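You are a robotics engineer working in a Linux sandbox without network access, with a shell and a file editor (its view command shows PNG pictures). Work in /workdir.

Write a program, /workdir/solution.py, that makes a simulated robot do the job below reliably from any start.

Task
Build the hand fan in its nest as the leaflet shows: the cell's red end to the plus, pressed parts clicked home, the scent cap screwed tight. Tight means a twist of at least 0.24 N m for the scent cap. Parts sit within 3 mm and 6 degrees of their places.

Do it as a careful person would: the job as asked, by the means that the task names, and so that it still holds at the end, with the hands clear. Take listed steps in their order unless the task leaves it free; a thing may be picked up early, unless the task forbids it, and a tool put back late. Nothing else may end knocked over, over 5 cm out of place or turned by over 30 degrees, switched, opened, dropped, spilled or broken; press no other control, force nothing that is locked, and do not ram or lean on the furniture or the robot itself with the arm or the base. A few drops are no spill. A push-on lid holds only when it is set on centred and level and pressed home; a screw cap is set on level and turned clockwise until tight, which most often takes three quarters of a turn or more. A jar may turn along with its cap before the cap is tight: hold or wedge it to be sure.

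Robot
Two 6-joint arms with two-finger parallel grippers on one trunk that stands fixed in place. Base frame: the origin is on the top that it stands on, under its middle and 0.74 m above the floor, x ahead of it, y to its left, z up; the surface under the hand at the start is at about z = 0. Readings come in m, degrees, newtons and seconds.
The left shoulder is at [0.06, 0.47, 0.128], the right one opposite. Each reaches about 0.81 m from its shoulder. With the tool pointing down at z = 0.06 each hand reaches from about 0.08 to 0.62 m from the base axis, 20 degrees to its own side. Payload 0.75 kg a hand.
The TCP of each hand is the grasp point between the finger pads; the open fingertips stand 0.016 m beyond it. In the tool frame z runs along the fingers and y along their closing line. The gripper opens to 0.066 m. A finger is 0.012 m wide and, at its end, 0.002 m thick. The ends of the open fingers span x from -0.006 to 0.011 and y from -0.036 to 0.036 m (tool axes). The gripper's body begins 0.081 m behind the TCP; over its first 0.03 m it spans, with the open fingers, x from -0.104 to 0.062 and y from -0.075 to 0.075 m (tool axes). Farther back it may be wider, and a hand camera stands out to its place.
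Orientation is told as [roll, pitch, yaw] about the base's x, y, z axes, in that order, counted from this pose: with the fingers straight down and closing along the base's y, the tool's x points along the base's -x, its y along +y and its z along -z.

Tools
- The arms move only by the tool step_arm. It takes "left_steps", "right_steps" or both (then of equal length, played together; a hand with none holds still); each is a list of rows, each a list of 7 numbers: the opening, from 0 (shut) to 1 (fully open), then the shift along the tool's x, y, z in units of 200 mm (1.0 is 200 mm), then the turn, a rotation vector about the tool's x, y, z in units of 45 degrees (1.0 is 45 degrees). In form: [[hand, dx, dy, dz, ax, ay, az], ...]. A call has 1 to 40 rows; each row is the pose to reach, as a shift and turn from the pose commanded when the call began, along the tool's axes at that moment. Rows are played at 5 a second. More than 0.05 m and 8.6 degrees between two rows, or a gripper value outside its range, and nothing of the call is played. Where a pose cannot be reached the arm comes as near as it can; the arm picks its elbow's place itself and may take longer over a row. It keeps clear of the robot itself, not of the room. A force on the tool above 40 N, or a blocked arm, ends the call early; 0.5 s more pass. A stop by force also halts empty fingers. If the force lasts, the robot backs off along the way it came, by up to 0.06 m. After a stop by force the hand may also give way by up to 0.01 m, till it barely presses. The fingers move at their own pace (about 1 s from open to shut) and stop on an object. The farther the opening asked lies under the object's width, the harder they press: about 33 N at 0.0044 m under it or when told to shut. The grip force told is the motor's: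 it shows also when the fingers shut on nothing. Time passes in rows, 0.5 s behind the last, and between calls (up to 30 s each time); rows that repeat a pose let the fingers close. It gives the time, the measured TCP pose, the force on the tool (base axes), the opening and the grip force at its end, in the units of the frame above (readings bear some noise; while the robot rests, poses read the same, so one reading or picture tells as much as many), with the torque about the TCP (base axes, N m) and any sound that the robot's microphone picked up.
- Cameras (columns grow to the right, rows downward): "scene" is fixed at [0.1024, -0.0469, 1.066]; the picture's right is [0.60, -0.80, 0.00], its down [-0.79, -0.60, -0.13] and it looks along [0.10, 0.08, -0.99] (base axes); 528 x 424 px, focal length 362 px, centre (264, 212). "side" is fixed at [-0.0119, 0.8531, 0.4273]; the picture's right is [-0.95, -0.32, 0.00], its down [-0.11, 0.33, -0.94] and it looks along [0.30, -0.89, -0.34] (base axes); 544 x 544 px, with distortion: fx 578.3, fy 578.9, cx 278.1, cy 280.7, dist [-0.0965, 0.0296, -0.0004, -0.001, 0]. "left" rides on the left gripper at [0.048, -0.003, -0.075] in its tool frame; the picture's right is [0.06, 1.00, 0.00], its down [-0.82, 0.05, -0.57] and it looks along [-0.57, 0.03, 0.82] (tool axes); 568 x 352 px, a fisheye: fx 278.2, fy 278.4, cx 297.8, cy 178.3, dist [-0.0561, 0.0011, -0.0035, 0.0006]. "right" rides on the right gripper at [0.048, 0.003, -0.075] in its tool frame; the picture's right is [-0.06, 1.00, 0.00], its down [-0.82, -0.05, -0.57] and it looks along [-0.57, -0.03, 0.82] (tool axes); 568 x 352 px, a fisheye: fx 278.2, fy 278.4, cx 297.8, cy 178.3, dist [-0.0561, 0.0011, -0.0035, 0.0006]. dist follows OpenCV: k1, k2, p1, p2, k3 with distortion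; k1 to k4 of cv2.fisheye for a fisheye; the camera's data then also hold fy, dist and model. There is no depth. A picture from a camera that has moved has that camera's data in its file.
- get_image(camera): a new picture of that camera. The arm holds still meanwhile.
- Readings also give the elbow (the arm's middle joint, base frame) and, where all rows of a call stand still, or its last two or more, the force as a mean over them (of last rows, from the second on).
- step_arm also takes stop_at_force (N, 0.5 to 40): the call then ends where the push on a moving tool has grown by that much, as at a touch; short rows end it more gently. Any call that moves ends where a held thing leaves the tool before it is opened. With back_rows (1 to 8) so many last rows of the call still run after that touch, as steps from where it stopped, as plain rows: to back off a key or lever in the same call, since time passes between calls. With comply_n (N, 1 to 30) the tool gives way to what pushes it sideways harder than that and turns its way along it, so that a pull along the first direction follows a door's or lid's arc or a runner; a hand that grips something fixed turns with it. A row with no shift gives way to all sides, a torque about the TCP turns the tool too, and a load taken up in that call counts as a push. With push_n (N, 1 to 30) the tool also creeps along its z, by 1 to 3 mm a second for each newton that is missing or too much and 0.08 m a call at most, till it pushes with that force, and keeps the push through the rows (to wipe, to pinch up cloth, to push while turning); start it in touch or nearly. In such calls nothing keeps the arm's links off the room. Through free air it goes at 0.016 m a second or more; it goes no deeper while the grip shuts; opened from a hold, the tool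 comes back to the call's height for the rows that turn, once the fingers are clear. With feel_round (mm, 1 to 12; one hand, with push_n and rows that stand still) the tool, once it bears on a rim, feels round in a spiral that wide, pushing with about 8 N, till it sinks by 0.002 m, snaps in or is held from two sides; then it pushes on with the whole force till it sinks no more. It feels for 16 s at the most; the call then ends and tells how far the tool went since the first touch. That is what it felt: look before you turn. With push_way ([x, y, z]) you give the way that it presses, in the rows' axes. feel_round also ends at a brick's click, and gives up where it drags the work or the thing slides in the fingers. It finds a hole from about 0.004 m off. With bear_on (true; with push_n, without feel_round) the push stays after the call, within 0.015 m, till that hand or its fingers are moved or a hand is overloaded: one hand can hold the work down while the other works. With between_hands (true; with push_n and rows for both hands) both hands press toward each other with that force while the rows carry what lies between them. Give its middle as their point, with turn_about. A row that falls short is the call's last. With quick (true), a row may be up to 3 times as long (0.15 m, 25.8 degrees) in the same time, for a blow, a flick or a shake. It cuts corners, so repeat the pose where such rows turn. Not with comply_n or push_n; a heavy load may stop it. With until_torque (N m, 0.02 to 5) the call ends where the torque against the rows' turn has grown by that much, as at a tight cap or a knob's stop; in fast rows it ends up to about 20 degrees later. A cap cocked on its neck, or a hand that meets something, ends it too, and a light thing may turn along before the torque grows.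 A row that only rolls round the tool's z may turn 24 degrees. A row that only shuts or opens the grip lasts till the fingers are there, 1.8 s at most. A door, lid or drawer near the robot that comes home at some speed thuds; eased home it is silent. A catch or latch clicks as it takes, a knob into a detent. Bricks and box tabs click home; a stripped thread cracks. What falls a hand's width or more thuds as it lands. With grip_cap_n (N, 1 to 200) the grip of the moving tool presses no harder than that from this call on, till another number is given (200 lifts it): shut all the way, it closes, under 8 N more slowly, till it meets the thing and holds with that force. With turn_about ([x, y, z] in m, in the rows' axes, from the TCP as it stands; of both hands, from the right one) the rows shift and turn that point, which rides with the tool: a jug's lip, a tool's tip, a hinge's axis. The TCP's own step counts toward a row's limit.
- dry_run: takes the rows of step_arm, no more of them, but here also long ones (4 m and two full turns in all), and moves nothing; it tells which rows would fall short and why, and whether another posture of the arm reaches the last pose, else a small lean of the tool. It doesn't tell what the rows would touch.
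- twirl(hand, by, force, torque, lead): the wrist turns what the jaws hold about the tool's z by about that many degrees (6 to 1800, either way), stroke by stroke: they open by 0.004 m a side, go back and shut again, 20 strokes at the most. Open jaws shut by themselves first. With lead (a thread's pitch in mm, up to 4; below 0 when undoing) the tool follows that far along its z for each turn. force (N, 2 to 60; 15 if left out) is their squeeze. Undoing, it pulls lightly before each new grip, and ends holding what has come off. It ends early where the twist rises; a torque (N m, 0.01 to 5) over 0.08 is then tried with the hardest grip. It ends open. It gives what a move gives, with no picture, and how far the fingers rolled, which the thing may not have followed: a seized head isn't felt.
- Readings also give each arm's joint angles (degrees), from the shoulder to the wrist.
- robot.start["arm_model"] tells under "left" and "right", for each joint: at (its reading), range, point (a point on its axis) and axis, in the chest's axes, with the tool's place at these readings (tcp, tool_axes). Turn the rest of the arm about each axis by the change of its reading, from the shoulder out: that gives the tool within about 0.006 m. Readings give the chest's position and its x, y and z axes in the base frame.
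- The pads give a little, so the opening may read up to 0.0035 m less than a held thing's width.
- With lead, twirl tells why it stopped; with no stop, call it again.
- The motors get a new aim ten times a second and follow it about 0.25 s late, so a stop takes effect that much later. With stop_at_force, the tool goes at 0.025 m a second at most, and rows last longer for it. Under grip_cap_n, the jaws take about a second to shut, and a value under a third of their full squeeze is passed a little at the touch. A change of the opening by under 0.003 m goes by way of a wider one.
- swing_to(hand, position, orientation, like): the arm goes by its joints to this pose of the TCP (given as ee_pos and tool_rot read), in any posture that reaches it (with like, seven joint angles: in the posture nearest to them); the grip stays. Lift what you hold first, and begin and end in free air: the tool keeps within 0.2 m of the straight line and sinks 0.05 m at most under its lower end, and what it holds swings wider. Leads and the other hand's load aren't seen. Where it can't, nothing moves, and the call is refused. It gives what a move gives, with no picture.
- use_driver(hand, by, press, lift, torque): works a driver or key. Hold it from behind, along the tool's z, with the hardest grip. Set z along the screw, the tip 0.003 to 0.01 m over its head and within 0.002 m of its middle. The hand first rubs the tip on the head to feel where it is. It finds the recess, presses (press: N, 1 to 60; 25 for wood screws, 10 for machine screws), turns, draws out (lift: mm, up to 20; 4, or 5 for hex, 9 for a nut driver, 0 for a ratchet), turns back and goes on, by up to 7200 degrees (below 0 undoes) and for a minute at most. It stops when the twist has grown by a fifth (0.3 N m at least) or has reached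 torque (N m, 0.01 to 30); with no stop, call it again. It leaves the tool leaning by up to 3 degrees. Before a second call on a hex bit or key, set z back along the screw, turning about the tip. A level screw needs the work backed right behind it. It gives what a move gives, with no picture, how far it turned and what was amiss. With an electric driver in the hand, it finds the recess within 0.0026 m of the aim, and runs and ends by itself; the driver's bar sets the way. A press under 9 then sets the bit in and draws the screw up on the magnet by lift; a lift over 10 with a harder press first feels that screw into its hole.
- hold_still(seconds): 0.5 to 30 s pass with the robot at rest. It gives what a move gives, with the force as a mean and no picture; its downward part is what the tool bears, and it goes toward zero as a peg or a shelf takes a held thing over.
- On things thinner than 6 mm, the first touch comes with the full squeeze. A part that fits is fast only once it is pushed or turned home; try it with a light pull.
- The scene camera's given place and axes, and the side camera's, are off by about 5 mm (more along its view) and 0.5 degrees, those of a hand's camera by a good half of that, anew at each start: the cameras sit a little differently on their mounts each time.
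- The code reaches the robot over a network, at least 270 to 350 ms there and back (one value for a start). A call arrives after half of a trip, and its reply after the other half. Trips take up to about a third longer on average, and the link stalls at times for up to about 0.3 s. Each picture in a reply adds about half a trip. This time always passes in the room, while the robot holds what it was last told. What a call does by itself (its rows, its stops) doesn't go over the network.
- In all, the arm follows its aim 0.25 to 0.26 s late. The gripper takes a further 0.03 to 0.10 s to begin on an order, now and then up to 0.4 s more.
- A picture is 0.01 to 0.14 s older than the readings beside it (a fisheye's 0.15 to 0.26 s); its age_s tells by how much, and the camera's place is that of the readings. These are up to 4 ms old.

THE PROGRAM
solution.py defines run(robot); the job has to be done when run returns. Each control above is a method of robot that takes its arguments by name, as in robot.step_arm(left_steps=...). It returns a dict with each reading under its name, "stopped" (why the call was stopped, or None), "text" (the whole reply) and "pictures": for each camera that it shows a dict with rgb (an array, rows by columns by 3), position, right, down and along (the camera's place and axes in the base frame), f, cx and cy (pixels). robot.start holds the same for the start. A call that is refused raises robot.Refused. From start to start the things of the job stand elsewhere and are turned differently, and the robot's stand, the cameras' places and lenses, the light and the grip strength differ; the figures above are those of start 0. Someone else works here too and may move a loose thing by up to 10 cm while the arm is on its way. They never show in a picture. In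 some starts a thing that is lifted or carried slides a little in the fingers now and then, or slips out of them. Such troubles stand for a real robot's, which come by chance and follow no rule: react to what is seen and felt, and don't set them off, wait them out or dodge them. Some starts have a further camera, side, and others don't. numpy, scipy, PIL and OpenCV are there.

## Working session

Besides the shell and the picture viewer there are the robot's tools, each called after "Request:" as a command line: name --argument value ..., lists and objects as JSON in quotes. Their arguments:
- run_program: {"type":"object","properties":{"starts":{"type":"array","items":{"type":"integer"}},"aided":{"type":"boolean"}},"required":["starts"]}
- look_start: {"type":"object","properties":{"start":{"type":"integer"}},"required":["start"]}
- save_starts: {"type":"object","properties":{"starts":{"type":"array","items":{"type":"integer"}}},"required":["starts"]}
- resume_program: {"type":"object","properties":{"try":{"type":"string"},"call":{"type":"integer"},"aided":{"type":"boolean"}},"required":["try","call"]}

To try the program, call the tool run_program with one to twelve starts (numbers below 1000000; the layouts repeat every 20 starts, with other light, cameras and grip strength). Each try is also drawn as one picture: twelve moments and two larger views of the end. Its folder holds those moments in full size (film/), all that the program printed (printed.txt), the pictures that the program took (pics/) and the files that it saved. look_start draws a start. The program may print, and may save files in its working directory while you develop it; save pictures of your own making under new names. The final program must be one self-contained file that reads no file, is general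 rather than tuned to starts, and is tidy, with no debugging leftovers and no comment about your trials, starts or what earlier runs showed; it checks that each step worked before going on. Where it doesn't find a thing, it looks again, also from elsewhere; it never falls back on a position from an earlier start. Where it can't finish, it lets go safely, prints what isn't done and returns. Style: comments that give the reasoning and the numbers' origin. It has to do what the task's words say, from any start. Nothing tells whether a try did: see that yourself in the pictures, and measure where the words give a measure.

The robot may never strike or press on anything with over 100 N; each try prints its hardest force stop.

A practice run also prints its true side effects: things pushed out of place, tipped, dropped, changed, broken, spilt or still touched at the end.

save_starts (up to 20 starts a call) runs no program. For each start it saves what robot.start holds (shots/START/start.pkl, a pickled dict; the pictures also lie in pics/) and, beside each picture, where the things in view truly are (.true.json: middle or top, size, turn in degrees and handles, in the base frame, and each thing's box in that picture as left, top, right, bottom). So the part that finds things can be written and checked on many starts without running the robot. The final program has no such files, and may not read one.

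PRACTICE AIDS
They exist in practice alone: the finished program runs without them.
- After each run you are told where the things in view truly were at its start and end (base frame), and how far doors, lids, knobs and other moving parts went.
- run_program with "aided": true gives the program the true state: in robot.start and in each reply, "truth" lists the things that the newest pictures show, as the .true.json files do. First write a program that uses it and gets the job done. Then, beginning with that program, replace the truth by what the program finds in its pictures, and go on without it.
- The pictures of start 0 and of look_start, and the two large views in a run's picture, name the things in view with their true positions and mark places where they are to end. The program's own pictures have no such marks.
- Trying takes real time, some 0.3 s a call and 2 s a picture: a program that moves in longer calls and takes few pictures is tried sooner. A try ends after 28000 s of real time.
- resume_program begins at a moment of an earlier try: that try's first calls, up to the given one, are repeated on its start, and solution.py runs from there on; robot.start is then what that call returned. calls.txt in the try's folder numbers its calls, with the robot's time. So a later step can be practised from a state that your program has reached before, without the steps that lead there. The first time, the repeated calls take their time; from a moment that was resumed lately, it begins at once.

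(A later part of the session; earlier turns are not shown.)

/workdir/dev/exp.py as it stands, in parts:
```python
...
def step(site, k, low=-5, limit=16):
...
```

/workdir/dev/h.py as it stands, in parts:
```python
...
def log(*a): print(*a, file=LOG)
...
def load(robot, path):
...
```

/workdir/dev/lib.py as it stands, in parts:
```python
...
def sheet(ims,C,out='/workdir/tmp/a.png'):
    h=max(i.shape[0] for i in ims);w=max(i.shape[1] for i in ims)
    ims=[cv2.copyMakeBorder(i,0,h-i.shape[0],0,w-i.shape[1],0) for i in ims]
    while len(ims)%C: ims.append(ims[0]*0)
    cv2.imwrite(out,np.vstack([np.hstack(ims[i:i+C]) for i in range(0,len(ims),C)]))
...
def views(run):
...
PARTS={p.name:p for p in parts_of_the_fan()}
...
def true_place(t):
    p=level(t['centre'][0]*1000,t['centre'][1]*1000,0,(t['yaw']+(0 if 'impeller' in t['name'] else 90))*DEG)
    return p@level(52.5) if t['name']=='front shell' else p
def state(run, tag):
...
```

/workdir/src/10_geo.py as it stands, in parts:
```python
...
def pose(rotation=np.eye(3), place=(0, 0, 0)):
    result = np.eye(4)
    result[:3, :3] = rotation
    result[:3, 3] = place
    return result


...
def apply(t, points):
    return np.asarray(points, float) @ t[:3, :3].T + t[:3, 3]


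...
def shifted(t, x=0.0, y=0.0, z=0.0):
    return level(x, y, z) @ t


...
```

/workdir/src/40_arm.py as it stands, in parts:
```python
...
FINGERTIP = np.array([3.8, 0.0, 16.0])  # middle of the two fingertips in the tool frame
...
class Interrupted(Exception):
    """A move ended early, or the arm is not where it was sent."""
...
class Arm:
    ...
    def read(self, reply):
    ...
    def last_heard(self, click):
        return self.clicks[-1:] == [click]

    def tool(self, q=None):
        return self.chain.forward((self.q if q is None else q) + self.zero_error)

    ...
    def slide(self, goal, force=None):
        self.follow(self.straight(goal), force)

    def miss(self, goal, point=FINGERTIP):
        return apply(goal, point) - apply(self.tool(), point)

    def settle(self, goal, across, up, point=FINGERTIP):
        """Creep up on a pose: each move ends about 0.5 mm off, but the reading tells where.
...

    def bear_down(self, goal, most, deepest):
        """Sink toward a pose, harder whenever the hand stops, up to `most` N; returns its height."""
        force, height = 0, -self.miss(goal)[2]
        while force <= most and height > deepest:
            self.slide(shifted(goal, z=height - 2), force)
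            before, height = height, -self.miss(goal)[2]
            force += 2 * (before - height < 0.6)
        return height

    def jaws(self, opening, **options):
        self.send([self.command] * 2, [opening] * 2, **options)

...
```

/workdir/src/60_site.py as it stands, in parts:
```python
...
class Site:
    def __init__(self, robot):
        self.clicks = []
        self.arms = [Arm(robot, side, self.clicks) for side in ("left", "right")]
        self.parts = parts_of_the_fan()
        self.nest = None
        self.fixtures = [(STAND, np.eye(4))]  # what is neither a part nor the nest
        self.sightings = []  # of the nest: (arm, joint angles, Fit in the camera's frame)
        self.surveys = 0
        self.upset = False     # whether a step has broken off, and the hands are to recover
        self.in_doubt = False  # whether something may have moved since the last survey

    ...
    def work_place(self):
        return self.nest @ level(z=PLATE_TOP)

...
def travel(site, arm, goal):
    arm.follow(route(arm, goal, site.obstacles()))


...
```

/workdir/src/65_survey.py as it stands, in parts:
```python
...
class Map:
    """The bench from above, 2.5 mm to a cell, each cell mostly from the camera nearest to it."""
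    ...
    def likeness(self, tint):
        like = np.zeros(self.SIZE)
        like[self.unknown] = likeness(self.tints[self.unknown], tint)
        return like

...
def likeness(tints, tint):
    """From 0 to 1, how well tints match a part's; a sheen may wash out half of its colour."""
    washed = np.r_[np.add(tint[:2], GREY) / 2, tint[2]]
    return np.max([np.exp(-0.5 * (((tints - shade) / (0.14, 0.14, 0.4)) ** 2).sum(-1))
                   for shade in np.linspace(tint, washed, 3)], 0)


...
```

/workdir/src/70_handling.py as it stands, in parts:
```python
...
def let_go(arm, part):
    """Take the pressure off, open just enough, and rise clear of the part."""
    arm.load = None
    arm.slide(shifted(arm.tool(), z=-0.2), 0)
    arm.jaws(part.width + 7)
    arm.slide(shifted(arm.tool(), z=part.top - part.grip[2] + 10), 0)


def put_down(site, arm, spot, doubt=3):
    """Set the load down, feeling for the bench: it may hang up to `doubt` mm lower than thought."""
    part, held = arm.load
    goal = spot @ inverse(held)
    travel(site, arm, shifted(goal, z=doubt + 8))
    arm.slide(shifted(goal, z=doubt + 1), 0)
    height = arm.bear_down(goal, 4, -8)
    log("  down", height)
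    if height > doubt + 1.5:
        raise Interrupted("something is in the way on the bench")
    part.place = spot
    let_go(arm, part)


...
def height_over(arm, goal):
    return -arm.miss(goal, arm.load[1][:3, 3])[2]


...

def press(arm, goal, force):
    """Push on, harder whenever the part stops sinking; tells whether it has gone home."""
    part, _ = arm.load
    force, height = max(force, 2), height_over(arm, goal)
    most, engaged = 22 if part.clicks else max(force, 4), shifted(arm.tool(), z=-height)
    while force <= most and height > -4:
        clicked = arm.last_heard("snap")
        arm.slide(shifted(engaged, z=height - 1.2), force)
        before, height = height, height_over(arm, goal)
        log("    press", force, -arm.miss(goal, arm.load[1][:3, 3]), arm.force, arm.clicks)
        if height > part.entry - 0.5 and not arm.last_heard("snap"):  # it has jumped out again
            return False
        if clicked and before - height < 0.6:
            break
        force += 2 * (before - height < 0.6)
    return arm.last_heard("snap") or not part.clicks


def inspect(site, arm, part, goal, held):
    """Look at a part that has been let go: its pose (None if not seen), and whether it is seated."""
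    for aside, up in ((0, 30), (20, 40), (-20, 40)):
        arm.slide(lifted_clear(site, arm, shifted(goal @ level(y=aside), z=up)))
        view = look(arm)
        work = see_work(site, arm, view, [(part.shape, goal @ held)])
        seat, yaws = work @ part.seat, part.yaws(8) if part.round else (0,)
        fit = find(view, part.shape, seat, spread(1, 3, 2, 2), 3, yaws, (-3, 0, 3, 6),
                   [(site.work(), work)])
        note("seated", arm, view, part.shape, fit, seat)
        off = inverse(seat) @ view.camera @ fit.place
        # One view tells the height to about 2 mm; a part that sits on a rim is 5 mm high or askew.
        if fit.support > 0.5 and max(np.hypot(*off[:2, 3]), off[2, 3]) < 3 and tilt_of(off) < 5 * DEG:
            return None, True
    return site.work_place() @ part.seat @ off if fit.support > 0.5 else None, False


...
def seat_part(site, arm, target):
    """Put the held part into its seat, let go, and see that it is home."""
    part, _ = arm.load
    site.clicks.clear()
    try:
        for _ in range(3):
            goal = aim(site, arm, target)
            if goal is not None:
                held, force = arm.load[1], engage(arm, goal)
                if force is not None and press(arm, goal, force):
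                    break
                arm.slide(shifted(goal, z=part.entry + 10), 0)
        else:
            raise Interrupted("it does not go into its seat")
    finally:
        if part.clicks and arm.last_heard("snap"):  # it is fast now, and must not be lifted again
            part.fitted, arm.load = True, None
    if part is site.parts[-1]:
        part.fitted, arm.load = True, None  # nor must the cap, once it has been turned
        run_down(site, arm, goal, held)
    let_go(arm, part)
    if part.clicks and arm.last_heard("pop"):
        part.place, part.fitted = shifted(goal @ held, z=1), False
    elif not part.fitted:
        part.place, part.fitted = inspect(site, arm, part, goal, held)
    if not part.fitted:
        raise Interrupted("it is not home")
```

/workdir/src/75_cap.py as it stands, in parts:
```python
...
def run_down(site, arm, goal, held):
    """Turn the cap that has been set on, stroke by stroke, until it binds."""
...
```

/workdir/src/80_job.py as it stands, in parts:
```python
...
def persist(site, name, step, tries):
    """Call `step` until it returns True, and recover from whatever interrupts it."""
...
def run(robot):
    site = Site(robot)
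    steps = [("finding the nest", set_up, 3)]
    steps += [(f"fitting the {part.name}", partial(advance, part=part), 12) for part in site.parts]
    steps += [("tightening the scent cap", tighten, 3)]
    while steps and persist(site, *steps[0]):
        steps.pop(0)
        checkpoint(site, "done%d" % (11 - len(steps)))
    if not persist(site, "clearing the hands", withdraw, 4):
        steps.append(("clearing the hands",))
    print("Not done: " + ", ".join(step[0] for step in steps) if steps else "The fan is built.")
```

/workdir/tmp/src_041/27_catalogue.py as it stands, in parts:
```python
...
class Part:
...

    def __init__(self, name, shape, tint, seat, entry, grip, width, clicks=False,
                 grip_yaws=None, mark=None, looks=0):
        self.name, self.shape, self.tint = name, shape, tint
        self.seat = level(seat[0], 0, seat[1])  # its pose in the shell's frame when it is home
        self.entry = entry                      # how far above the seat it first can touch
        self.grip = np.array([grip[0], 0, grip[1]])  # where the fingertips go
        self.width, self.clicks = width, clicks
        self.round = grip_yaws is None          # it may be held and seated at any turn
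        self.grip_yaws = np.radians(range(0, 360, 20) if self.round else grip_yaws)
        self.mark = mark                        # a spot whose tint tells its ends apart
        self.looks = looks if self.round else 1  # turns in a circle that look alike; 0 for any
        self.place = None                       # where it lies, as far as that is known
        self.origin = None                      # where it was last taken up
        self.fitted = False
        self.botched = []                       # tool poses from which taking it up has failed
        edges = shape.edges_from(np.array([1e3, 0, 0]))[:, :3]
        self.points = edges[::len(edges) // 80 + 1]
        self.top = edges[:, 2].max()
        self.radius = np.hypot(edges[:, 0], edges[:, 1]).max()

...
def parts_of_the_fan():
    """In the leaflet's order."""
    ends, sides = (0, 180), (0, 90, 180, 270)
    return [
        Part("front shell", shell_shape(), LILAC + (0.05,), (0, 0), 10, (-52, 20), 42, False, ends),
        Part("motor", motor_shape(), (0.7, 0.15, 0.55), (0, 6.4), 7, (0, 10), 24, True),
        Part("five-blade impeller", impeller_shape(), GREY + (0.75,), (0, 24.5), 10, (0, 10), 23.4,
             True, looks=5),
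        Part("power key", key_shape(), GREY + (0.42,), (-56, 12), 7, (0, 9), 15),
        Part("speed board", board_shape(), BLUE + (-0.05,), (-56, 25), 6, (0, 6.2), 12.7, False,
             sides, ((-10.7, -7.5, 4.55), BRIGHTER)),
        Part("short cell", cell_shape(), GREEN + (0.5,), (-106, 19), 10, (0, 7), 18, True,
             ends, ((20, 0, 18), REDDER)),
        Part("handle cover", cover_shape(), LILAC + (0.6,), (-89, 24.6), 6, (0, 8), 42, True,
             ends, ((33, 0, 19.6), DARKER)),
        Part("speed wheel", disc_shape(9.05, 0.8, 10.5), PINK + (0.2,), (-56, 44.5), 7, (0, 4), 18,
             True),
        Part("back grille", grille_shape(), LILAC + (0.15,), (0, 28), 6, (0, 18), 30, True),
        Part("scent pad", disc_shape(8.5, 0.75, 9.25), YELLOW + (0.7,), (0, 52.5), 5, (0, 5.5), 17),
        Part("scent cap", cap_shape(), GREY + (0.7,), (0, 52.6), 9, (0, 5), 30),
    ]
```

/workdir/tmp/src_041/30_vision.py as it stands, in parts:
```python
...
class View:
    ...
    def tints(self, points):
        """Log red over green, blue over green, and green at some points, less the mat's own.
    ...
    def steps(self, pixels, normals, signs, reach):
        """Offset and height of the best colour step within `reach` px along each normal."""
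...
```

```bash
cd /workdir; cp -r src tmp/src_048; python3 - <<'E'
import re
p='src/70_handling.py'; s=open(p).read()
old=s[s.index('def press(arm, goal, force):'):s.index('def inspect(')]
new='''def press(arm, goal, force):
    """Push on, harder whenever the part stops sinking; tells whether it is as far in as it should be."""
    part, _ = arm.load
    force, height = max(force, 2), height_over(arm, goal)
    most, engaged = 22 if part.clicks else max(force, 4), shifted(arm.tool(), z=-height)
    while force <= most and height > -4 and not arm.last_heard("snap"):
        if height < part.drop:
            return True
        arm.slide(shifted(engaged, z=height - 1.2), force)
        before, height = height, height_over(arm, goal)
        log("    press", force, -arm.miss(goal, arm.load[1][:3, 3]), arm.force, arm.clicks)
        if height > part.entry - 0.5 and not arm.last_heard("snap"):  # it has jumped out again
            return False
        force += 2 * (before - height < 0.6)
    return arm.last_heard("snap") or not part.clicks


def push_home(arm, part, place):
    """Press on a part that lies in its seat with the fingertips, till it clicks."""
    rotation = arm.tool()[:3, :3]
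    corner = FINGERTIP - (np.clip(50 * rotation[2, 0], -5, 5), 0, 0)  # the lower one, if they lean
    goal = pose(rotation, apply(place, (0, 0, part.face)) - rotation @ corner)
    above = shifted(goal, z=part.top - part.face + 6)
    arm.slide(above)
    arm.jaws(8)  # astride the motor's shaft, and still within the grille's neck
    arm.settle(above, 0.8, 1.5)
    arm.bear_down(goal, 22, -5, lambda: arm.last_heard("snap"))
    log("  push", -arm.miss(goal), arm.force, arm.clicks)
    arm.slide(shifted(arm.tool(), z=part.top - part.face + 12), 0)


'''
s=s.replace(old,new)
old=s[s.index('    if part.clicks and arm.last_heard("pop"):\n        part.place'):]
new='''    if not part.fitted:
        part.place, part.fitted = inspect(site, arm, part, goal, held)
    if not part.fitted:
        raise Interrupted("it is not home")
    for _ in range(2):
        if part.clicks and not arm.last_heard("snap"):
            push_home(arm, part, goal @ held)
'''
s=s.replace(old,new)
s=s.replace('''    arm.slide(shifted(goal, z=doubt + 1), 0)
    height = arm.bear_down(goal, 4, -8)
    log("  down", height)
    if height > doubt + 1.5:''','''    arm.slide(shifted(goal, z=doubt + 2), 0)
    height = arm.bear_down(goal, 4, -8)
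    log("  down", height)
    if height > doubt + 7:  # far from the nest, the readings of the height err by up to 7 mm''')
s=s.replace('travel(site, arm, shifted(goal, z=doubt + 8))','travel(site, arm, shifted(goal, z=doubt + 12))')
open(p,'w').write(s)
p='src/40_arm.py'; s=open(p).read()
s=s.replace('def bear_down(self, goal, most, deepest):','def bear_down(self, goal, most, deepest, done=lambda: False):').replace('while force <= most and height > deepest:','while force <= most and height > deepest and not done():')
open(p,'w').write(s)
p='src/27_catalogue.py'; s=open(p).read()
s=s.replace('width, clicks=False,\n                 grip_yaws=None, mark=None, looks=0):','width, face=None,\n                 grip_yaws=None, mark=None, looks=0, drop=-np.inf):')
s=s.replace("        self.width, self.clicks = width, clicks\n","""        self.width = width
        self.face = face                        # the height at which to press a part that clicks
        self.clicks = face is not None
        self.drop = drop                        # from this far above its seat it is let slide in
""")
s=s.replace('(-52, 20), 42, False, ends','(-52, 20), 42, None, ends').replace('(0, 10), 24, True)','(0, 10), 24, 15.4)').replace('             True, looks=5)','             15.6, looks=5, drop=5)').replace('12.7, False,','12.7, None,').replace('(0, 7), 18, True,','(0, 7), 18, 17,').replace('(0, 8), 42, True,','(0, 8), 42, 19.6,').replace('18,\n             True),','18,\n             11.3),').replace('(0, 18), 30, True)','(0, 18), 30, 24.6)')
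open(p,'w').write(s)
E
grep -n 'Part("' -A1 src/27_catalogue.py | cut -c1-130
cat > dev/exp_t.py <<'E'
def main(robot):
    site,_=load(robot,'/workdir/runs/043_start62/state_done1.pkl')
    site.arms[0].robot.get_image(camera='scene')
    part=site.parts[2]
    G=[]
    global push_home
    ph=push_home
    def push_home(arm,part,place): G.append((arm,place)); ph(arm,part,place)
    log(persist(site,'imp',partial(advance,part=part),3), site.clicks)
    arm,place=G[0]
    def th():
        arm.robot.get_image(camera='scene'); return [(t['name'][:2],(1000*np.array(t['centre'])).round(1).tolist(),t['tilt']) for t in arm.robot.last if t['name'] in('motor','five-blade impeller')]
    log(th())
    rotation = arm.tool()[:3, :3]
    corner = FINGERTIP - (np.clip(50 * rotation[2, 0], -5, 5), 0, 0)
    for most in (10,20):
      for off in ((0,0),(2,0),(-2,0),(0,2),(0,-2),(4,0),(0,4)):
        goal = shifted(pose(rotation, apply(place, (0, 0, part.face)) - rotation @ corner),*off)
        arm.slide(shifted(goal,z=6)); arm.settle(shifted(goal,z=6),0.8,1.5)
        arm.bear_down(goal,most,-5); log(most,off,-arm.miss(goal),arm.force,site.clicks)
        arm.slide(shifted(arm.tool(),z=8),0)
        if site.clicks[-1:]==['pop']: log(th()); return
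    log(th())
E
python3 dev/mk.py dev/exp_t.py
```

```text
54:        Part("front shell", shell_shape(), LILAC + (0.05,), (0, 0), 10, (-52, 20), 42, None, ends),
55:        Part("motor", motor_shape(), (0.7, 0.15, 0.55), (0, 6.4), 7, (0, 10), 24, 15.4),
56:        Part("five-blade impeller", impeller_shape(), GREY + (0.75,), (0, 24.5), 10, (0, 10), 23.4,
57-             15.6, looks=5, drop=5),
58:        Part("power key", key_shape(), GREY + (0.42,), (-56, 12), 7, (0, 9), 15),
59:        Part("speed board", board_shape(), BLUE + (-0.05,), (-56, 25), 6, (0, 6.2), 12.7, None,
60-             sides, ((-10.7, -7.5, 4.55), BRIGHTER)),
61:        Part("short cell", cell_shape(), GREEN + (0.5,), (-106, 19), 10, (0, 7), 18, 17,
62-             ends, ((20, 0, 18), REDDER)),
63:        Part("handle cover", cover_shape(), LILAC + (0.6,), (-89, 24.6), 6, (0, 8), 42, 19.6,
64-             ends, ((33, 0, 19.6), DARKER)),
65:        Part("speed wheel", disc_shape(9.05, 0.8, 10.5), PINK + (0.2,), (-56, 44.5), 7, (0, 4), 18,
66-             11.3),
67:        Part("back grille", grille_shape(), LILAC + (0.15,), (0, 28), 6, (0, 18), 30, 24.6),
68:        Part("scent pad", disc_shape(8.5, 0.75, 9.25), YELLOW + (0.7,), (0, 52.5), 5, (0, 5.5), 17),
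69:        Part("scent cap", cap_shape(), GREY + (0.7,), (0, 52.6), 9, (0, 5), 30),
70-    ]
```

Request:
resume_program --try "043_start62" --call 204 --aided true

```text
start 62: the program ran to its end; ended at 580 s after 257 calls; force stops 0; side effects: none; picture: runs/049_start62/film.png
truly, at the start (base frame, m): front shell middle [0.226, 0.117, 0.017], turned 86.0 degrees; power key middle [0.419, 0.239, 0.006], turned 18.0 degrees; speed board middle [0.551, 0.345, 0.014], turned 132.0 degrees; scent pad middle [0.255, -0.17, 0.005], turned 171.0 degrees; motor middle [0.349, 0.354, 0.014], turned 16.0 degrees; five-blade impeller middle [0.277, 0.242, 0.008], turned -115.0 degrees; short cell middle [0.206, -0.127, 0.009], turned -132.0 degrees; handle cover middle [0.266, -0.226, 0.01], turned -78.0 degrees; speed wheel middle [0.358, -0.031, 0.006], turned 10.0 degrees; back grille middle [0.389, -0.215, 0.015], turned 23.0 degrees; scent cap middle [0.453, -0.067, 0.007], turned 175.0 degrees; short cell rest middle [0.277, -0.077, 0.004], turned -13.0 degrees; hand fan leaflet middle [0.589, 0.043, 0.133], turned -89.0 degrees; three-blade propeller middle [0.384, -0.369, 0.01], turned -70.0 degrees; speed knob middle [0.28, -0.4, 0.007], turned -90.0 degrees
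truly, at the end (base frame, m): front shell middle [0.347, 0.041, 0.027], turned -90.0 degrees; power key middle [0.419, 0.239, 0.006], turned 18.0 degrees; speed board middle [0.551, 0.345, 0.014], turned 132.0 degrees; scent pad middle [0.255, -0.17, 0.005], turned 171.0 degrees; motor middle [0.4, 0.041, 0.03], turned -85.0 degrees; five-blade impeller middle [0.399, 0.041, 0.042], turned -125.0 degrees; short cell middle [0.206, -0.127, 0.009], turned -132.0 degrees; handle cover middle [0.266, -0.226, 0.01], turned -78.0 degrees; speed wheel middle [0.358, -0.031, 0.006], turned 10.0 degrees; back grille middle [0.389, -0.215, 0.015], turned 23.0 degrees; scent cap middle [0.453, -0.067, 0.007], turned 175.0 degrees; hand fan leaflet middle [0.589, 0.043, 0.133], turned -89.0 degrees; battery lid middle [0.275, -0.485, 0.009], turned -88.0 degrees; short cell rest middle [0.277, -0.077, 0.004], turned -13.0 degrees; speed knob middle [0.28, -0.4, 0.007], turned -90.0 degrees; long cell middle [0.255, -0.595, 0.013], turned -90.0 degrees
```

```bash
cd /workdir; cut -c1-200 runs/049_start62/notes.txt
```

```text
  plan 0.44445331960761103 0.44445331908665575
## five-blade impeller left True lean 10 [395.28  42.79  39.5 ]
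  v0 l five-blade impeller sup 0.91 n 163 [ 1.52  1.28  1.34 -0.04  0.2  -0.42] peller [277 242   8] y-115 t0
  v1 l five-blade impeller sup 0.93 n 149 [ 0.    0.17 -0.23  0.16  0.21 -0.08] peller [277 242   8] y-115 t0
  miss [ 0.54 -0.63  0.61] width 22.3 26.9
  v2 l five-blade impeller held sup 0.89 n 102 [ 0.1   0.06 -0.19  0.16 -0.35 -0.  ] peller [278 242  24] y-115 t0
  v3 l five-blade impeller held sup 0.93 n 102 [ 0.05 -0.14 -0.31 -0.03  0.04 -0.03] peller [401 164  61] y-126 t0
  v4 l five-blade impeller held sup 0.88 n 102 [ 0.03 -0.16 -0.24 -0.14  0.05 -0.06] peller [402  40  59] y-126 t0
  v5 l work sup 0.64 n 528 [-1.38 -0.17  0.41 -0.55  0.    0.21]
  peck (0, 0) [-0.17  0.58 11.75]
    F 0 [ 1.05 -0.01 11.29] [1.7 0.2 2.7] []
    F 2 [0.69 0.36 8.8 ] [ 2.8 -1.4  6.5] []
    F 2 [ 0.48 -0.09  7.7 ] [ 3.1 -1.6  7.3] []
    F 2 [-0.04  0.23  3.03] [ 0.9 -0.4  3.6] []
  v6 l work sup 0.74 n 534 [-1.32 -0.54  0.38 -0.53  0.07 -0.02]
  v7 l seated sup 0.94 n 155 [-0.87  1.44  2.91  0.35  0.   20.05] peller [399  40  43] y-126 t0
   [246] step_arm None ['heard: snap']
  push [ 0.38 -0.55  1.5 ] [ 1.7 -1.3  4.9] ['snap']
True ['snap']
[('mo', [399.0, 40.0, 30.0], 0), ('fi', [399.0, 40.0, 42.0], 0)]
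10 (0, 0) [ 0.27 -0.2   0.36] [-6.   4.4 17.2] ['snap']
10 (2, 0) [-0.25 -1.41  0.42] [-0.4 -0.2 19.7] ['snap']
10 (-2, 0) [-0.   -0.96  0.45] [ 3.  -3.1 19. ] ['snap']
10 (0, 2) [ 0.79 -0.18  0.45] [-1.4  2.8 16.4] ['snap']
10 (0, -2) [-0.53 -0.26  0.34] [-4.9  4.8 17.1] ['snap']
10 (4, 0) [-0.36 -1.2   0.51] [-4.6  4.3 16.1] ['snap']
10 (0, 4) [-0.66 -0.52  0.43] [-4.8  5.2 16.4] ['snap']
20 (0, 0) [-0.22 -1.02  0.06] [-0.1 -2.  32.1] ['snap']
20 (2, 0) [ 0.07 -1.34  0.13] [-5.1  4.4 26.8] ['snap']
20 (-2, 0) [0.25 0.02 0.2 ] [-9.2  8.7 25.2] ['snap']
20 (0, 2) [0.21 0.18 0.16] [-6.6  6.8 25. ] ['snap']
20 (0, -2) [ 0.02 -0.67 -0.03] [-0.5  0.  30.1] ['snap']
20 (4, 0) [-0.09 -1.26 -0.05] [-0.4 -1.6 30.6] ['snap']
20 (0, 4) [-0.32  0.06  0.06] [ 2.  -4.1 34. ] ['snap']
[('mo', [400.0, 41.0, 30.0], 0), ('fi', [399.0, 41.0, 42.0], 0)]
cpu 5.095354583000001
```

```bash
cd /workdir; grep -B5 -A1 'left the tool' runs/*/notes.txt | cut -c6-230 | grep -v '~' | head -70; grep -B4 'slid in\|turned in' runs/*/notes.txt | cut -c6-200 | head -40
```

```text
029_start73/notes.txt-  plan 0.6025058661460798 0.4643443553398214
029_start73/notes.txt-## front shell left True lean 10 [452.58  39.77  15.  ]
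029_start73/notes.txt-  v25 l front shell sup 0.86 n 578 [-0.93  0.56 -0.9   0.22  0.07 -0.43]  shell [114 150  17] y-91 t0
029_start73/notes.txt-  v26 l front shell sup 0.84 n 570 [ 0.2  -0.08 -0.07  0.    0.02  0.09]  shell [114 150  17] y-91 t0
029_start73/notes.txt-  miss [-1.1  -0.5   0.65] width 40.9 21.8
029_start73/notes.txt:   [117] step_arm stopped in row 1 (left hand): the held thing left the tool; the commanded pose is now the measured one ['stopped in row 1 (left hand): the held thing left the tool; the commanded pose i
029_start73/notes.txt:!! front shell stopped in row 1 (left hand): the held thing left the tool; the commanded pose is now the measured one [' shell [111 150  17] y-91 t0'] [' shell [111 150  17] y-91 t0']
029_start73/notes.txt-      front shell merit 0.45 [165.  147.5] [0.92 0.96]

029_start73/notes.txt-  plan 3.1658444944845474 0.4643443553398214
029_start73/notes.txt-## front shell left False lean 0 [260. 240.   0.]
029_start73/notes.txt-  v41 l front shell sup 0.89 n 595 [ 2.52  0.78 -0.51  0.12  0.13  0.26]  shell [111 150  17] y-91 t0
029_start73/notes.txt-  v42 l front shell sup 0.87 n 586 [ 0.07  0.03 -0.22 -0.02  0.02  0.1 ]  shell [111 150  17] y-91 t0
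029_start73/notes.txt-  miss [ 0.94 -1.86  0.54] width 41.099999999999994 22.0
029_start73/notes.txt:   [186] step_arm stopped in row 1 (left hand): the held thing left the tool; the commanded pose is now the measured one ['stopped in row 1 (left hand): the held thing left the tool; the commanded pose i
029_start73/notes.txt:!! front shell stopped in row 1 (left hand): the held thing left the tool; the commanded pose is now the measured one [' shell [106 152  17] y-90 t0'] [' shell [106 152  17] y-90 t0']
029_start73/notes.txt-      front shell merit 0.40 [160.  157.5] [0.9  0.93]

034_start54/notes.txt-## motor left True lean 0 [394.59  45.09  19.9 ]
034_start54/notes.txt-  v33 l motor sup 0.80 n 122 [ 2.69  0.75  0.09 -0.17  0.23 -0.02] motor [294 113  14] y84 t0
034_start54/notes.txt-  v34 l motor sup 0.75 n 122 [-0.    0.04  0.14 -0.15  0.09 -0.01] motor [294 113  14] y84 t0
034_start54/notes.txt-  miss [-0.13 -0.45  0.68] width 22.5 24.3
034_start54/notes.txt-  v35 l motor held sup 0.70 n 96 [ 0.27 -0.8   0.18  0.79 -0.1  -0.  ] motor [294 112  29] y84 t0
034_start54/notes.txt:   [174] step_arm stopped in row 8 (left hand): the held thing left the tool; the commanded pose is now the measured one ['stopped in row 8 (left hand): the held thing left the tool; the commanded pose i
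034_start54/notes.txt:!! motor stopped in row 8 (left hand): the held thing left the tool; the commanded pose is now the measured one ['motor [306 110  14] y89 t0'] ['motor [306 110  14] y89 t0'] None
034_start54/notes.txt-      motor merit 0.76 [ 170. -145.] [0.18 0.29]

043_start62/notes.txt-  v102 l five-blade impeller sup 0.93 n 163 [ 0.84 -0.94  0.31  0.16  0.11 72.33] peller [206 241   8] y-158 t0
043_start62/notes.txt-  v103 l five-blade impeller sup 0.94 n 151 [ 0.16  0.23 -0.53  0.03 -0.05 -0.06] peller [206 241   8] y-158 t0
043_start62/notes.txt-  miss [-0.19  0.98 -1.13] width 22.5 27.4
043_start62/notes.txt-  v104 l five-blade impeller held sup 0.95 n 110 [-0.14  0.13  0.19 -0.01  0.16 -0.23] peller [205 240  24] y-158 t0
043_start62/notes.txt-  v105 l five-blade impeller held sup 0.84 n 109 [-0.01  0.02  0.1  -0.11 -0.11 -0.03] peller [360 162  61] y170 t0
043_start62/notes.txt:   [529] step_arm stopped in row 4 (left hand): the held thing left the tool; the commanded pose is now the measured one ['stopped in row 4 (left hand): the held thing left the tool; the commanded pose i
043_start62/notes.txt:!! fitting the five-blade impeller stopped in row 4 (left hand): the held thing left the tool; the commanded pose is now the measured one ['peller [368 126   8] y170 t0'] ['peller [368 126   8] y170 t0']
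043_start62/notes.txt-      five-blade impeller merit 0.62 [360. 130.] [0.99 0.96]
029_start71/notes.txt-  v23 r front shell sup 0.91 n 590 [-0.02 -0.05  0.18 -0.07  0.03  0.01]  shell [272  38  17] y-86 t0
029_start71/notes.txt-  miss [0.15 0.37 2.75] width 41.300000000000004 22.3
029_start71/notes.txt-  v24 r front shell held sup 0.77 n 475 [0.82 1.06 1.71 0.24 0.01 1.1 ]  shell [274  38  32] y-85 t0
029_start71/notes.txt-  v25 r front shell held sup 0.32 n 483 [ 0.86 -0.26 -1.95 -1.15 -0.03 -0.23]  shell [ 252 -158   43] y-91 t6
029_start71/notes.txt:!! front shell it has turned in the fingers [' shell [ 252 -158   43] y-91 t6'] [' shell [ 252 -158   43] y-91 t5']

034_start50/notes.txt-    press 20 [-0.2   0.36 -1.63] [-0.2  1.3 27.6] []
034_start50/notes.txt-    press 22 [-0.26  0.49 -1.94] [ 1.4  1.4 30. ] []
034_start50/notes.txt-  v76 r handle cover held sup 0.86 n 157 [ 0.49 -0.22  3.87 -1.77 -1.41 -0.49]  cover [314 -63  63] y-91 t3
034_start50/notes.txt-      ~ 442 0 [-0.81 -0.9   0.87] [ -6.8 -12.3  -2. ] [-0.   -0.03 -0.32  0.13  0.32  0.1 ]
034_start50/notes.txt:!! handle cover it has slid in the fingers [' cover [314 -64  62] y-91 t3'] [' cover [314 -64  62] y-91 t3'] None

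034_start54/notes.txt-  v87 l speed board held sup 0.66 n 168 [ 0.39  0.08  0.57 -0.14  0.35 -0.34]  board [190 205  29] y161 t0
034_start54/notes.txt-  v88 l speed board held sup 0.49 n 166 [-0.39 -0.06  0.32 -0.12 -0.    0.11]  board [344 154  64] y-90 t0
034_start54/notes.txt-  v89 l speed board held sup 0.40 n 166 [-0.84 -0.41  1.31 -0.69 -0.61 -0.33]  board [344  40  62] y-90 t1
034_start54/notes.txt-      ~ 396 None [ 0.26 -0.48  0.03] [-0.3  1.6 -5.3] [ 0.04  0.08  0.03  0.18 -0.11  0.21]
034_start54/notes.txt:!! speed board it has turned in the fingers [' board [344  40  62] y-90 t1'] [' board [344  40  62] y-90 t1'] None

034_start71/notes.txt-  v43 l power key sup 0.86 n 80 [ 0.14 -0.26 -0.04 -0.27 -0.27 -0.09] er key [299 216   6] y131 t0
034_start71/notes.txt-  miss [ 2.4  -0.68  2.69] width 14.1 19.7
034_start71/notes.txt-  v44 l power key held sup 0.31 n 39 [ 0.8  -0.72  0.1   0.46  0.52 -0.  ] er key [299 216  20] y131 t1
034_start71/notes.txt-      ~ 222 None [-0.06  0.97 -2.08] [-0.1 -1.1 -4.3] [ 0.01  0.02  0.03  0.12 -0.05  0.11]
034_start71/notes.txt:!! power key it has turned in the fingers ['er key [299 216  21] y131 t1'] ['er key [299 216  21] y131 t1'] None

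043_start62/notes.txt-  v217 l five-blade impeller held sup 0.86 n 109 [ 0.21  0.01 -0.07  0.1  -0.58 -0.13] peller [304 189  23] y50 t1
043_start62/notes.txt-  v218 l five-blade impeller held sup 0.77 n 109 [ 0.01 -0.1  -0.13 -0.06  0.1   0.02] peller [362 164  61] y-42 t0
043_start62/notes.txt-  v219 l five-blade impeller held sup 0.27 n 108 [-0.25  0.08 -0.89 -0.69  0.04 -0.51] peller [400  40  58] y-48 t1
043_start62/notes.txt-      ~ 1002 None [ 0.19 -0.37 -0.33] [ 0.  -1.3 -4.1] [-0.25  0.01  0.04  0.11 -0.03  0.15]
043_start62/notes.txt:!! fitting the five-blade impeller it has turned in the fingers ['peller [400  40  58] y-48 t1'] ['peller [400  40  58] y-48 t1'] None
```

```bash
cd /workdir; python3 - <<'E'
p='src/70_handling.py'; s=open(p).read()
old=s[s.index('    finally:\n        if part.clicks and arm.last_heard("snap")'):]
new='''    finally:
        if part.clicks and "snap" in site.clicks:  # it is fast now, and must not be lifted again
            part.fitted, arm.load = True, None
    if part is site.parts[-1]:
        part.fitted, arm.load = True, None  # nor must the cap, once it has been turned
        run_down(site, arm, goal, held)
    part.place = None if part.fitted else goal @ held
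    let_go(arm, part)
    if not part.fitted:
        part.place, seated = inspect(site, arm, part, goal, held)
        if not seated:
            raise Interrupted("it is not home")
    for _ in range(3):
        if part.clicks and not arm.last_heard("snap"):
            push_home(arm, part, goal @ held)
    if part.clicks and "snap" not in site.clicks:
        raise Interrupted("it does not click")
    part.place, part.fitted = None, True
    if part.clicks and arm.last_heard("pop"):
        site.faults.append(f"pressing home what has come loose under the {part.name}")
'''
s=s.replace(old,new)
s=s.replace('''            return None, True
    return site.work_place() @ part.seat @ off if fit.support > 0.5 else None, False''','''            return site.work_place() @ part.seat, True
    return site.work_place() @ part.seat @ off if fit.support > 0.5 else None, False''')
open(p,'w').write(s)
p='src/60_site.py'; s=open(p).read()
s=s.replace("        self.surveys = 0\n","        self.surveys = 0\n        self.faults = []       # what has gone wrong for good\n")
open(p,'w').write(s)
p='src/80_job.py'; s=open(p).read()
s=s.replace('''    if not persist(site, "clearing the hands", withdraw, 4):
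        steps.append(("clearing the hands",))
    print("Not done: " + ", ".join(step[0] for step in steps) if steps else "The fan is built.")''','''    site.faults += [name for name, _, _ in steps]
    if not persist(site, "clearing the hands", withdraw, 4):
        site.faults.append("clearing the hands")
    print("Not done: " + ", ".join(site.faults) if site.faults else "The fan is built.")''')
open(p,'w').write(s)
E
grep -h 'speed board' runs/043_start78/notes.txt | cut -c1-170 | head -40; echo; grep -h 'speed board' runs/043_start62/notes.txt | cut -c1-170 | head -12; ls tmp/*.py
```

```text
      mark speed board [-0.27 -0.    0.39 -0.21]
      speed board merit 0.43 [362.5  72.5] [0.78 0.72]
      mark speed board [ 0.61 -0.25 -0.31 -0.36]
      mark speed board [-0.34 -0.27 -0.29 -0.29]
      speed board merit 0.34 [ 255. -225.] [0.18 0.22]
      mark speed board [-0.21 -0.85 -0.26 -0.16]
      speed board merit 0.22 [ 212.5 -550. ] [0.2  0.31]
      mark speed board [-0.23 -0.25 -0.73 -0.18]
      speed board merit 0.22 [ 212.5 -547.5] [0.18 0.3 ]
      mark speed board [-0.14 -0.1  -0.7  -0.56]
      speed board merit 0.22 [ 215.  -552.5] [0.18 0.29]
   found speed board (array([365.46,  70.66]), -164)
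## speed board left False lean 0 [170.  60.   0.]
  v53 l speed board sup 0.01 n 271 [ 0.    1.88  0.01 -0.    0.   -0.37]  board [436 115  14] y104 t0
!! fitting the speed board it is no longer where it was [' board [436 115  14] y104 t0'] [' board [436 115  14] y104 t0'] None
      mark speed board [-0.19 -0.06 -0.17 -0.12]
      speed board merit 0.42 [420.  112.5] [0.49 0.51]
      mark speed board [-0.34 -0.31 -0.34 -0.32]
      speed board merit 0.35 [ 255. -225.] [0.19 0.22]
      mark speed board [-0.16 -0.91 -0.32 -0.06]
      speed board merit 0.21 [ 212.5 -550. ] [0.19 0.32]
      mark speed board [-0.11 -0.21 -0.83 -0.27]
      speed board merit 0.21 [ 212.5 -547.5] [0.19 0.25]
      mark speed board [-0.17 -0.26 -0.58 -0.18]
      speed board merit 0.21 [ 212.5 -545. ] [0.19 0.31]
   found speed board None
!! fitting the speed board it is not to be seen [' board [436 115  14] y104 t0'] [' board [436 115  14] y104 t0'] None
      mark speed board [-0.16 -0.23 -0.09 -0.05]
      speed board merit 0.38 [420.  112.5] [0.46 0.46]
      mark speed board [-0.27 -0.19 -0.2  -0.23]
      speed board merit 0.27 [ 255.  -227.5] [0.23 0.18]
      mark speed board [-0.23 -1.12 -0.03 -0.13]
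      speed board merit 0.21 [ 210. -550.] [0.24 0.18]
      mark speed board [-0.09 -0.16 -1.07 -0.03]
      speed board merit 0.21 [ 210.  -547.5] [0.26 0.19]
      mark speed board [-0.12 -0.19 -1.04 -0.15]
      speed board merit 0.21 [ 212.5 -550. ] [0.24 0.27]
   found speed board None
!! fitting the speed board it is not to be seen [' board [436 115  14] y104 t0'] [' board [436 115  14] y104 t0'] None
      mark speed board [-0.14 -0.22  0.33 -0.15]

      mark speed board [-0.19  0.   -0.02 -0.2 ]
      speed board merit 0.36 [535. 350.] [0.55 0.53]
      mark speed board [-0.22 -0.22 -0.26 -0.28]
      speed board merit 0.29 [267.5 -75. ] [0.2  0.21]
      mark speed board [-0.28 -0.32 -0.27 -0.16]
      speed board merit 0.17 [ 275. -400.] [0.12 0.21]
      mark speed board [-0.19 -0.31 -0.39 -0.2 ]
      speed board merit 0.17 [ 275.  -397.5] [0.11 0.22]
      mark speed board [-0.24 -0.28 -0.35 -0.13]
      speed board merit 0.17 [ 275. -395.] [0.14 0.17]
   found speed board None
      mark speed board [-0.17  0.   -0.06 -0.19]
tmp/ba2.py
tmp/crop.py
tmp/det.py
tmp/f11.py
tmp/fake.py
tmp/fing.py
tmp/fit_shell.py
tmp/fit_shell2.py
tmp/j.py
tmp/j2.py
tmp/k.py
tmp/kin.py
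tmp/kin2.py
tmp/lay.py
tmp/m.py
tmp/mont.py
tmp/nest.py
tmp/p1.py
tmp/p2.py
tmp/p3.py
tmp/parts0.py
tmp/rep.py
tmp/sum.py
tmp/sw.py
tmp/t.py
tmp/two.py
tmp/two2.py
tmp/v.py
tmp/v1.py
tmp/v10.py
tmp/v11.py
tmp/v12.py
tmp/v2.py
tmp/v3.py
tmp/v4.py
tmp/v5.py
tmp/v6.py
tmp/v7.py
tmp/v8.py
tmp/v9.py
```

```bash
cd /workdir; cat tmp/rep.py | head -40; cat tmp/det.py | head -40
```

```text
exec(open('dev/lib.py').read())
W=old_views('007_start9');sh=nest_shape();N=level(305,-60)
start=pickle.load(open('shots/9/start.pkl','rb'));ch=oldgeo.Chain(start['arm_model']['right'],np.array([0,0,.128]))
pl=None;R=[]
for v in W:
    if not v.name.startswith('rep'): continue
    pr=inverse(v.camera)@N;cov=spread(12,10,4,6)
    if pl is None:
        pl=max([v.refine(sh,p,p,cov,reaches=(8,6,5,4,3,2)) for dz in(-8,0) for p in v.search(sh,pr@level(0,0,dz),16,np.arange(-6,7,3)*DEG,keep=2)],key=lambda f:f.support).place
    f=v.refine(sh,pl,pl,cov,reaches=(12,10,8,6,5,4,3,2,2));T=N@inverse(f.place)@inverse(v.mount)
    C=mm(ch.fk(v.l['qc']));J=mm(ch.fk(np.radians(np.array(v.l['read']['right_joint angles'])[ch.J])));K=mm(oldgeo.cam_pose(v.l['pic']))@inverse(mm(old.mount('right')))
    d=lambda A:np.r_[T[:3,3]-A[:3,3],vector_of(T[:3,:3]@A[:3,:3].T)/DEG]
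    R.append([d(C),d(v.tool),d(J),d(K)]);print(v.name,round(f.support,2),d(C),d(v.tool))
R=np.array(R);print(R.std(0))
exec(open('/workdir/dev/lib.py').read())
L=[]
def log(*a): L.append(a)
ims=[]
for s in sys.argv[1:]:
    site,V,T=survey_data(f'0*_start{s}' if '_' not in s else s)
    t0=time.time()
    cal=[v.camera for v in V]
    for v in V: v.camera=v.raw
    L.clear(); n=locate_nest(Map(V))
    print(s,'nest',None if n is None else ((n[:2,3]-site.nest[:2,3]).round(),round(yaw_of(n)/DEG)),[(round(float(l[2]),2),l[3]) for l in L],'%.1f'%(time.time()-t0),end=' ')
    for v,c in zip(V,cal): v.camera=c
    b=Map(V); b.explain(nest_shape(),site.nest); tall=tall_things(b,site.nest); t=T['hand fan leaflet']
    print('leaf',(tall[0][1][:2,3]-np.array(t['centre'][:2])*1000).round(),round(yaw_of(tall[0][1])/DEG-t['yaw']-90,1),'wall',tall[1][0].bounds()[0][0])
    out=[]
    for p in site.parts:
        L.clear(); pl=identify(b,p); tr=true_place(T[p.name])
        if pl is not None: b.explain(p.shape,pl); e=np.hypot(*(pl-tr)[:2,3]); dy=wrapped(yaw_of(pl)-yaw_of(tr))/DEG*(not p.round)
        if pl is None or e>14 or abs(dy)>8: print('  BAD',p.name,tr[:2,3],None if pl is None else (e,dy),L)
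        else:
            sc=sorted([(float(l[2][6:])+l[4].max(),l) for l in L],key=lambda x:-x[0]); l=sc[0][1]
            out.append('%s %s/%.2f'%(p.name[-4:],l[2][8:],l[4].max())+('(%.1f)'%sc[1][0] if len(L)>1 else ''))
    print('  ',' '.join(out),'%.1f'%(time.time()-t0))
```

```bash
cd /workdir; cat dev/lib.py; python3 - <<'E'
exec(open('/workdir/dev/lib.py').read())
def log(*a): pass
ims=[]
for r,k in (('043_start78',0),('043_start78',1),('043_start62',0),('043_start63',0),('043_start77',0),('043_start79',0)):
    W=pickle.load(open(f'runs/{r}/views.pkl','rb')); S=[w for w in W if w['name']=='survey'][14*k:14*k+14]
    print(r,k,len(S))
E
```

```text
import os;os.environ["OMP_NUM_THREADS"]=os.environ["OPENBLAS_NUM_THREADS"]="1"
import sys,pickle,json,glob,os,time
sys.path.insert(0,'/workdir/dev')
import edge as old, geo as oldgeo
for f in sorted(glob.glob('/workdir/src/[1-3]*.py')): exec(compile(open(f).read(),f,'exec'))
np.set_printoptions(suppress=True,linewidth=170,precision=2)
def mm(T): T=T.copy();T[:3,3]*=1000;return T
def overlay(v,items,box=None,s=3,gam=0.75):
    pts=[]
    for (sh,pl,*scr),col in zip(items,[(0,0,255),(0,255,255),(255,255,0),(255,0,255)]*3):
        e=v.visible_edges(sh,pl,*scr);pts.append((v.trace(e,pl)[0],col))
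    if box is None:
        u=pts[0][0] if len(pts[0][0]) else np.array([[284,176.]]);c=(u.max(0)+u.min(0))/2;h=int((u.max(0)-u.min(0)).max()/2+12)
    else: c,h=box
    s=s/(2*h);M=np.array([[s,0,-s*(c[0]-h)],[0,s,-s*(c[1]-h)]]);n=int(round(2*h*s))
    o=cv2.warpAffine((255*(v.rgb[...,::-1]/255.)**gam).astype(np.uint8),M,(n,n),flags=cv2.INTER_CUBIC)
    for uv,col in pts:
        for p in uv@M[:,:2].T+M[:,2]: cv2.circle(o,tuple(np.round(p*8).astype(int).tolist()),9,col,-1,cv2.LINE_AA,3)
    return o
def sheet(ims,C,out='/workdir/tmp/a.png'):
    h=max(i.shape[0] for i in ims);w=max(i.shape[1] for i in ims)
    ims=[cv2.copyMakeBorder(i,0,h-i.shape[0],0,w-i.shape[1],0) for i in ims]
    while len(ims)%C: ims.append(ims[0]*0)
    cv2.imwrite(out,np.vstack([np.hstack(ims[i:i+C]) for i in range(0,len(ims),C)]))
def ba(build,params,obs,sig=1.0,reaches=(4,3,3,2,2,2),fixed=()):
    """obs: list of dict(view,place,prior,cov[,screens]); fits params and places"""
    names=[n for n in params if n not in fixed];p=dict(params);p0=dict(params)
    for reach in reaches:
        sh=build(**p);var=[build(**{**p,n:p[n]+1e-3}) for n in names]
        H=np.eye(len(names))/sig**2;g=-np.array([p[n]-p0[n] for n in names])/sig**2;errs=[]
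        for o in obs:
            v=o['view'];f=v.refine(sh,o['place'],o['prior'],o['cov'],o.get('screens',()),(reach,reach));o['place']=pl=f.place;o['fit']=f
            eye=inverse(pl)[:3,3];E=sh.edges_from(eye);vis=v.visible_edges(sh,pl,o.get('screens',()))
            if len(vis)<8: continue
            keys={r.tobytes() for r in vis};ok=np.array([r.tobytes() in keys for r in E]);E=E[ok]
            px,n=v.trace(E,pl);off,h=v.steps(px,n,E[:,6],reach);P=apply(pl,E[:,:3])
            sl=np.stack([((v.lens.project(P+.01*a)-px)*n).sum(1)/.01 for a in pl[:3,:3].T],1);J=np.c_[sl,np.cross(E[:,:3],sl)]
            K=[]
            for s2 in var:
                E2=s2.edges_from(eye)
                K.append(((E2[ok,:3]-E[:,:3])*sl).sum(1)/1e-3 if len(E2)==len(ok) else np.zeros(len(E)))
            K=np.array(K).T;sc=max(.4,reach/5);w=np.clip((h-2.5)/9.5,0,1)/(1+(off/sc)**2)/(2*sc)**2
            S=np.linalg.inv(o['cov']);A=J.T@(J*w[:,None])+S;B=J.T@(K*w[:,None]);ga=J.T@(w*off)-S@to_twist(inverse(o['prior'])@pl)
            H+=K.T@(K*w[:,None])-B.T@np.linalg.solve(A,B);g+=K.T@(w*off)-B.T@np.linalg.solve(A,ga);errs.append(np.abs(off[h>4]))
        d=np.linalg.solve(H,g)
        for n,x in zip(names,d): p[n]+=x
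    sd=np.sqrt(np.diag(np.linalg.inv(H)))
    print('med',np.median(np.concatenate(errs)).round(3),'support',np.array([o['fit'].support for o in obs]))
    print(', '.join(f'{n}={p[n]:.2f}' for n in p));print('sd>0.15:',{n:round(s,2) for n,s in zip(names,sd) if s>.15})
    return p
def old_views(run):
    L=pickle.load(open(f'/workdir/runs/{run}/log.pkl','rb'))
    if isinstance(L,tuple): L=L[0]
    MT={}
    for h in('left','right'):
        c=[l for l in L if l['hand']==h and l['name']=='fingers'] or [l for l in L if l['hand']==h and l['name'] in('short cell','power key','scent pad')]
        MT[h]=old.fit_mount([(l['pic'],l['read'][h+'_width']) for l in c],h)
    out=[]
    for l in L:
        h=l['hand'];T=oldgeo.tool_pose(l['read'],h);v=View(l['pic'],mm(T@MT[h]));v.name=l['name'];v.hand=h;v.tool=mm(T);v.mount=mm(MT[h]);v.l=l
        v.usable[old.finger_mask(oldgeo.Lens(l['pic']),MT[h],l['read'][h+'_width'],v.rgb.shape)]=0;out.append(v)
    return out
def sweep(vp,sh,x0,x1,y0,y1,z,s=8,grid=10,gam=.8):
    X,Y=np.meshgrid(np.arange(x0,x1,1/s),np.arange(y1,y0,-1/s));P=np.stack([X,Y,X*0+z],-1).reshape(-1,3);acc=0;W=1e-9
    for v,pl in vp:
        C=apply(pl,P);w=v.shows(C)*1.
        if sh is not None: w*=~sh.hides(P,inverse(pl)[:3,3])
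        w*=(100/np.linalg.norm(C,axis=1))**3
        acc=acc+sample(v.rgb.astype(np.float32),v.lens.project(C),cv2.INTER_CUBIC)*w[:,None];W=W+w[:,None]
    o=(255*np.clip((acc/W).reshape(X.shape+(3,))[...,::-1]/255,0,1)**gam).astype(np.uint8).copy()
    for x in range(int(np.ceil(x0/grid))*grid,int(x1),grid):
        cv2.putText(o,str(x),(int((x-x0)*s)-8,10),0,.35,(0,255,255),1)
        for y in range(int(np.ceil(y0/grid))*grid,int(y1),grid): cv2.circle(o,(int((x-x0)*s),int((y1-y)*s)),1,(0,255,255),-1)
    cv2.putText(o,f'z={z}',(2,o.shape[0]-5),0,.5,(0,0,255),1)
    return o
for f in sorted(glob.glob('/workdir/src/[4-8]*.py')): exec(compile(open(f).read(),f,'exec'))
def views(run):
    out=[]
    for d in pickle.load(open(glob.glob(f'/workdir/runs/{run}*/views.pkl')[0],'rb')):
        v=View(dict(rgb=d['rgb'],f=1,cx=0,cy=0),d['camera']);v.lens.__dict__.update(d['lens'])
        v.usable=np.unpackbits(d['usable'])[:v.usable.size].reshape(v.usable.shape)
        for k in d:
            if k not in('rgb','lens','usable'): setattr(v,k,d[k])
        out.append(v)
    return out
PARTS={p.name:p for p in parts_of_the_fan()}
def label(im,t): cv2.putText(im,t,(3,14),0,.5,(0,255,255),1);return im

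def log(*a): print(*a)
def note(*a): pass
def survey_data(run):
    st=pickle.load(open(glob.glob(f'/workdir/runs/{run}*/state_sighted.pkl')[0],'rb'))
    class R: pass
    r=R(); r.start=st['start']; site=Site(r)
    for a,d in zip(site.arms,st['arms']): a.__dict__.update(d)
    site.nest=st['nest']; V=[v for v in views(run) if v.name=='survey']; T={}
    for v in V:
        v.arm=site.arms[v.side=='right']; v.raw=v.camera; v.camera=v.arm.tool(v.q)@v.arm.mount
        for t in v.truth: T[t['name']]=t
    return site,V,T
def true_place(t):
    p=level(t['centre'][0]*1000,t['centre'][1]*1000,0,(t['yaw']+(0 if 'impeller' in t['name'] else 90))*DEG)
    return p@level(52.5) if t['name']=='front shell' else p
def state(run, tag):
    st=pickle.load(open(glob.glob(f'/workdir/runs/{run}*/state_{tag}.pkl')[0],'rb'))
    class R: pass
    r=R(); r.start=st['start']; site=Site(r)
    for a,d in zip(site.arms,st['arms']): a.__dict__.update(d)
    for p,(place,fitted,seat) in zip(site.parts,st['parts']): p.place,p.fitted=place,fitted
    site.nest,site.fixtures=st['nest'],[]
    for kind,d,p in st['fixtures']:
        s=object.__new__(globals()[kind]); s.__dict__.update(d); site.fixtures.append((s,p))
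    return site
043_start78 0 14
043_start78 1 14
043_start62 0 14
043_start63 0 14
043_start77 0 14
043_start79 0 14
```

```bash
cd /workdir; cat >> dev/lib.py <<'E'
def surveys_of(run):
    """all surveys of a run: (site, views, truth)"""
    site=state(run,'done-1'); V=[v for v in views(run) if v.name=='survey']; out=[]
    for k in range(0,len(V)-13,14):
        T={}
        for v in V[k:k+14]:
            v.arm=site.arms[v.side=='right']; v.camera=v.arm.tool(v.q)@v.arm.mount
            for t in v.truth: T[t['name']]=t
        out.append((site,V[k:k+14],T))
    return out
E
python3 - <<'E'
exec(open('/workdir/dev/lib.py').read())
def log(*a): pass
ims=[]
for r,k in (('043_start78',0),('043_start78',1),('043_start62',0),('043_start63',0),('043_start77',0),('043_start79',0)):
    site,V,T=surveys_of(r)[k]; b=Map(V); p=PARTS['speed board']; tr=true_place(T['speed board'])
    c=((tr[:2,3]-Map.CORNER)/2.5).round().astype(int); sl=np.s_[c[0]-16:c[0]+17,c[1]-16:c[1]+17]
    t=b.tints[sl]; g=t[...,2]+4.7; rgb=np.dstack([g+t[...,1]-.26,g,g+t[...,0]-.66]); rgb=np.clip(np.exp(rgb)-12,0,255).astype(np.uint8)
    lk=b.likeness(p.tint)[sl]; un=b.unknown[sl]
    up=lambda a:cv2.resize(a,None,fx=6,fy=6,interpolation=cv2.INTER_NEAREST)
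    ims+= [np.vstack([up(rgb),up(np.dstack([un*120,lk*255,lk*255]).astype(np.uint8))])]
sheet(ims,6)
E
```

```text
(no output)
```

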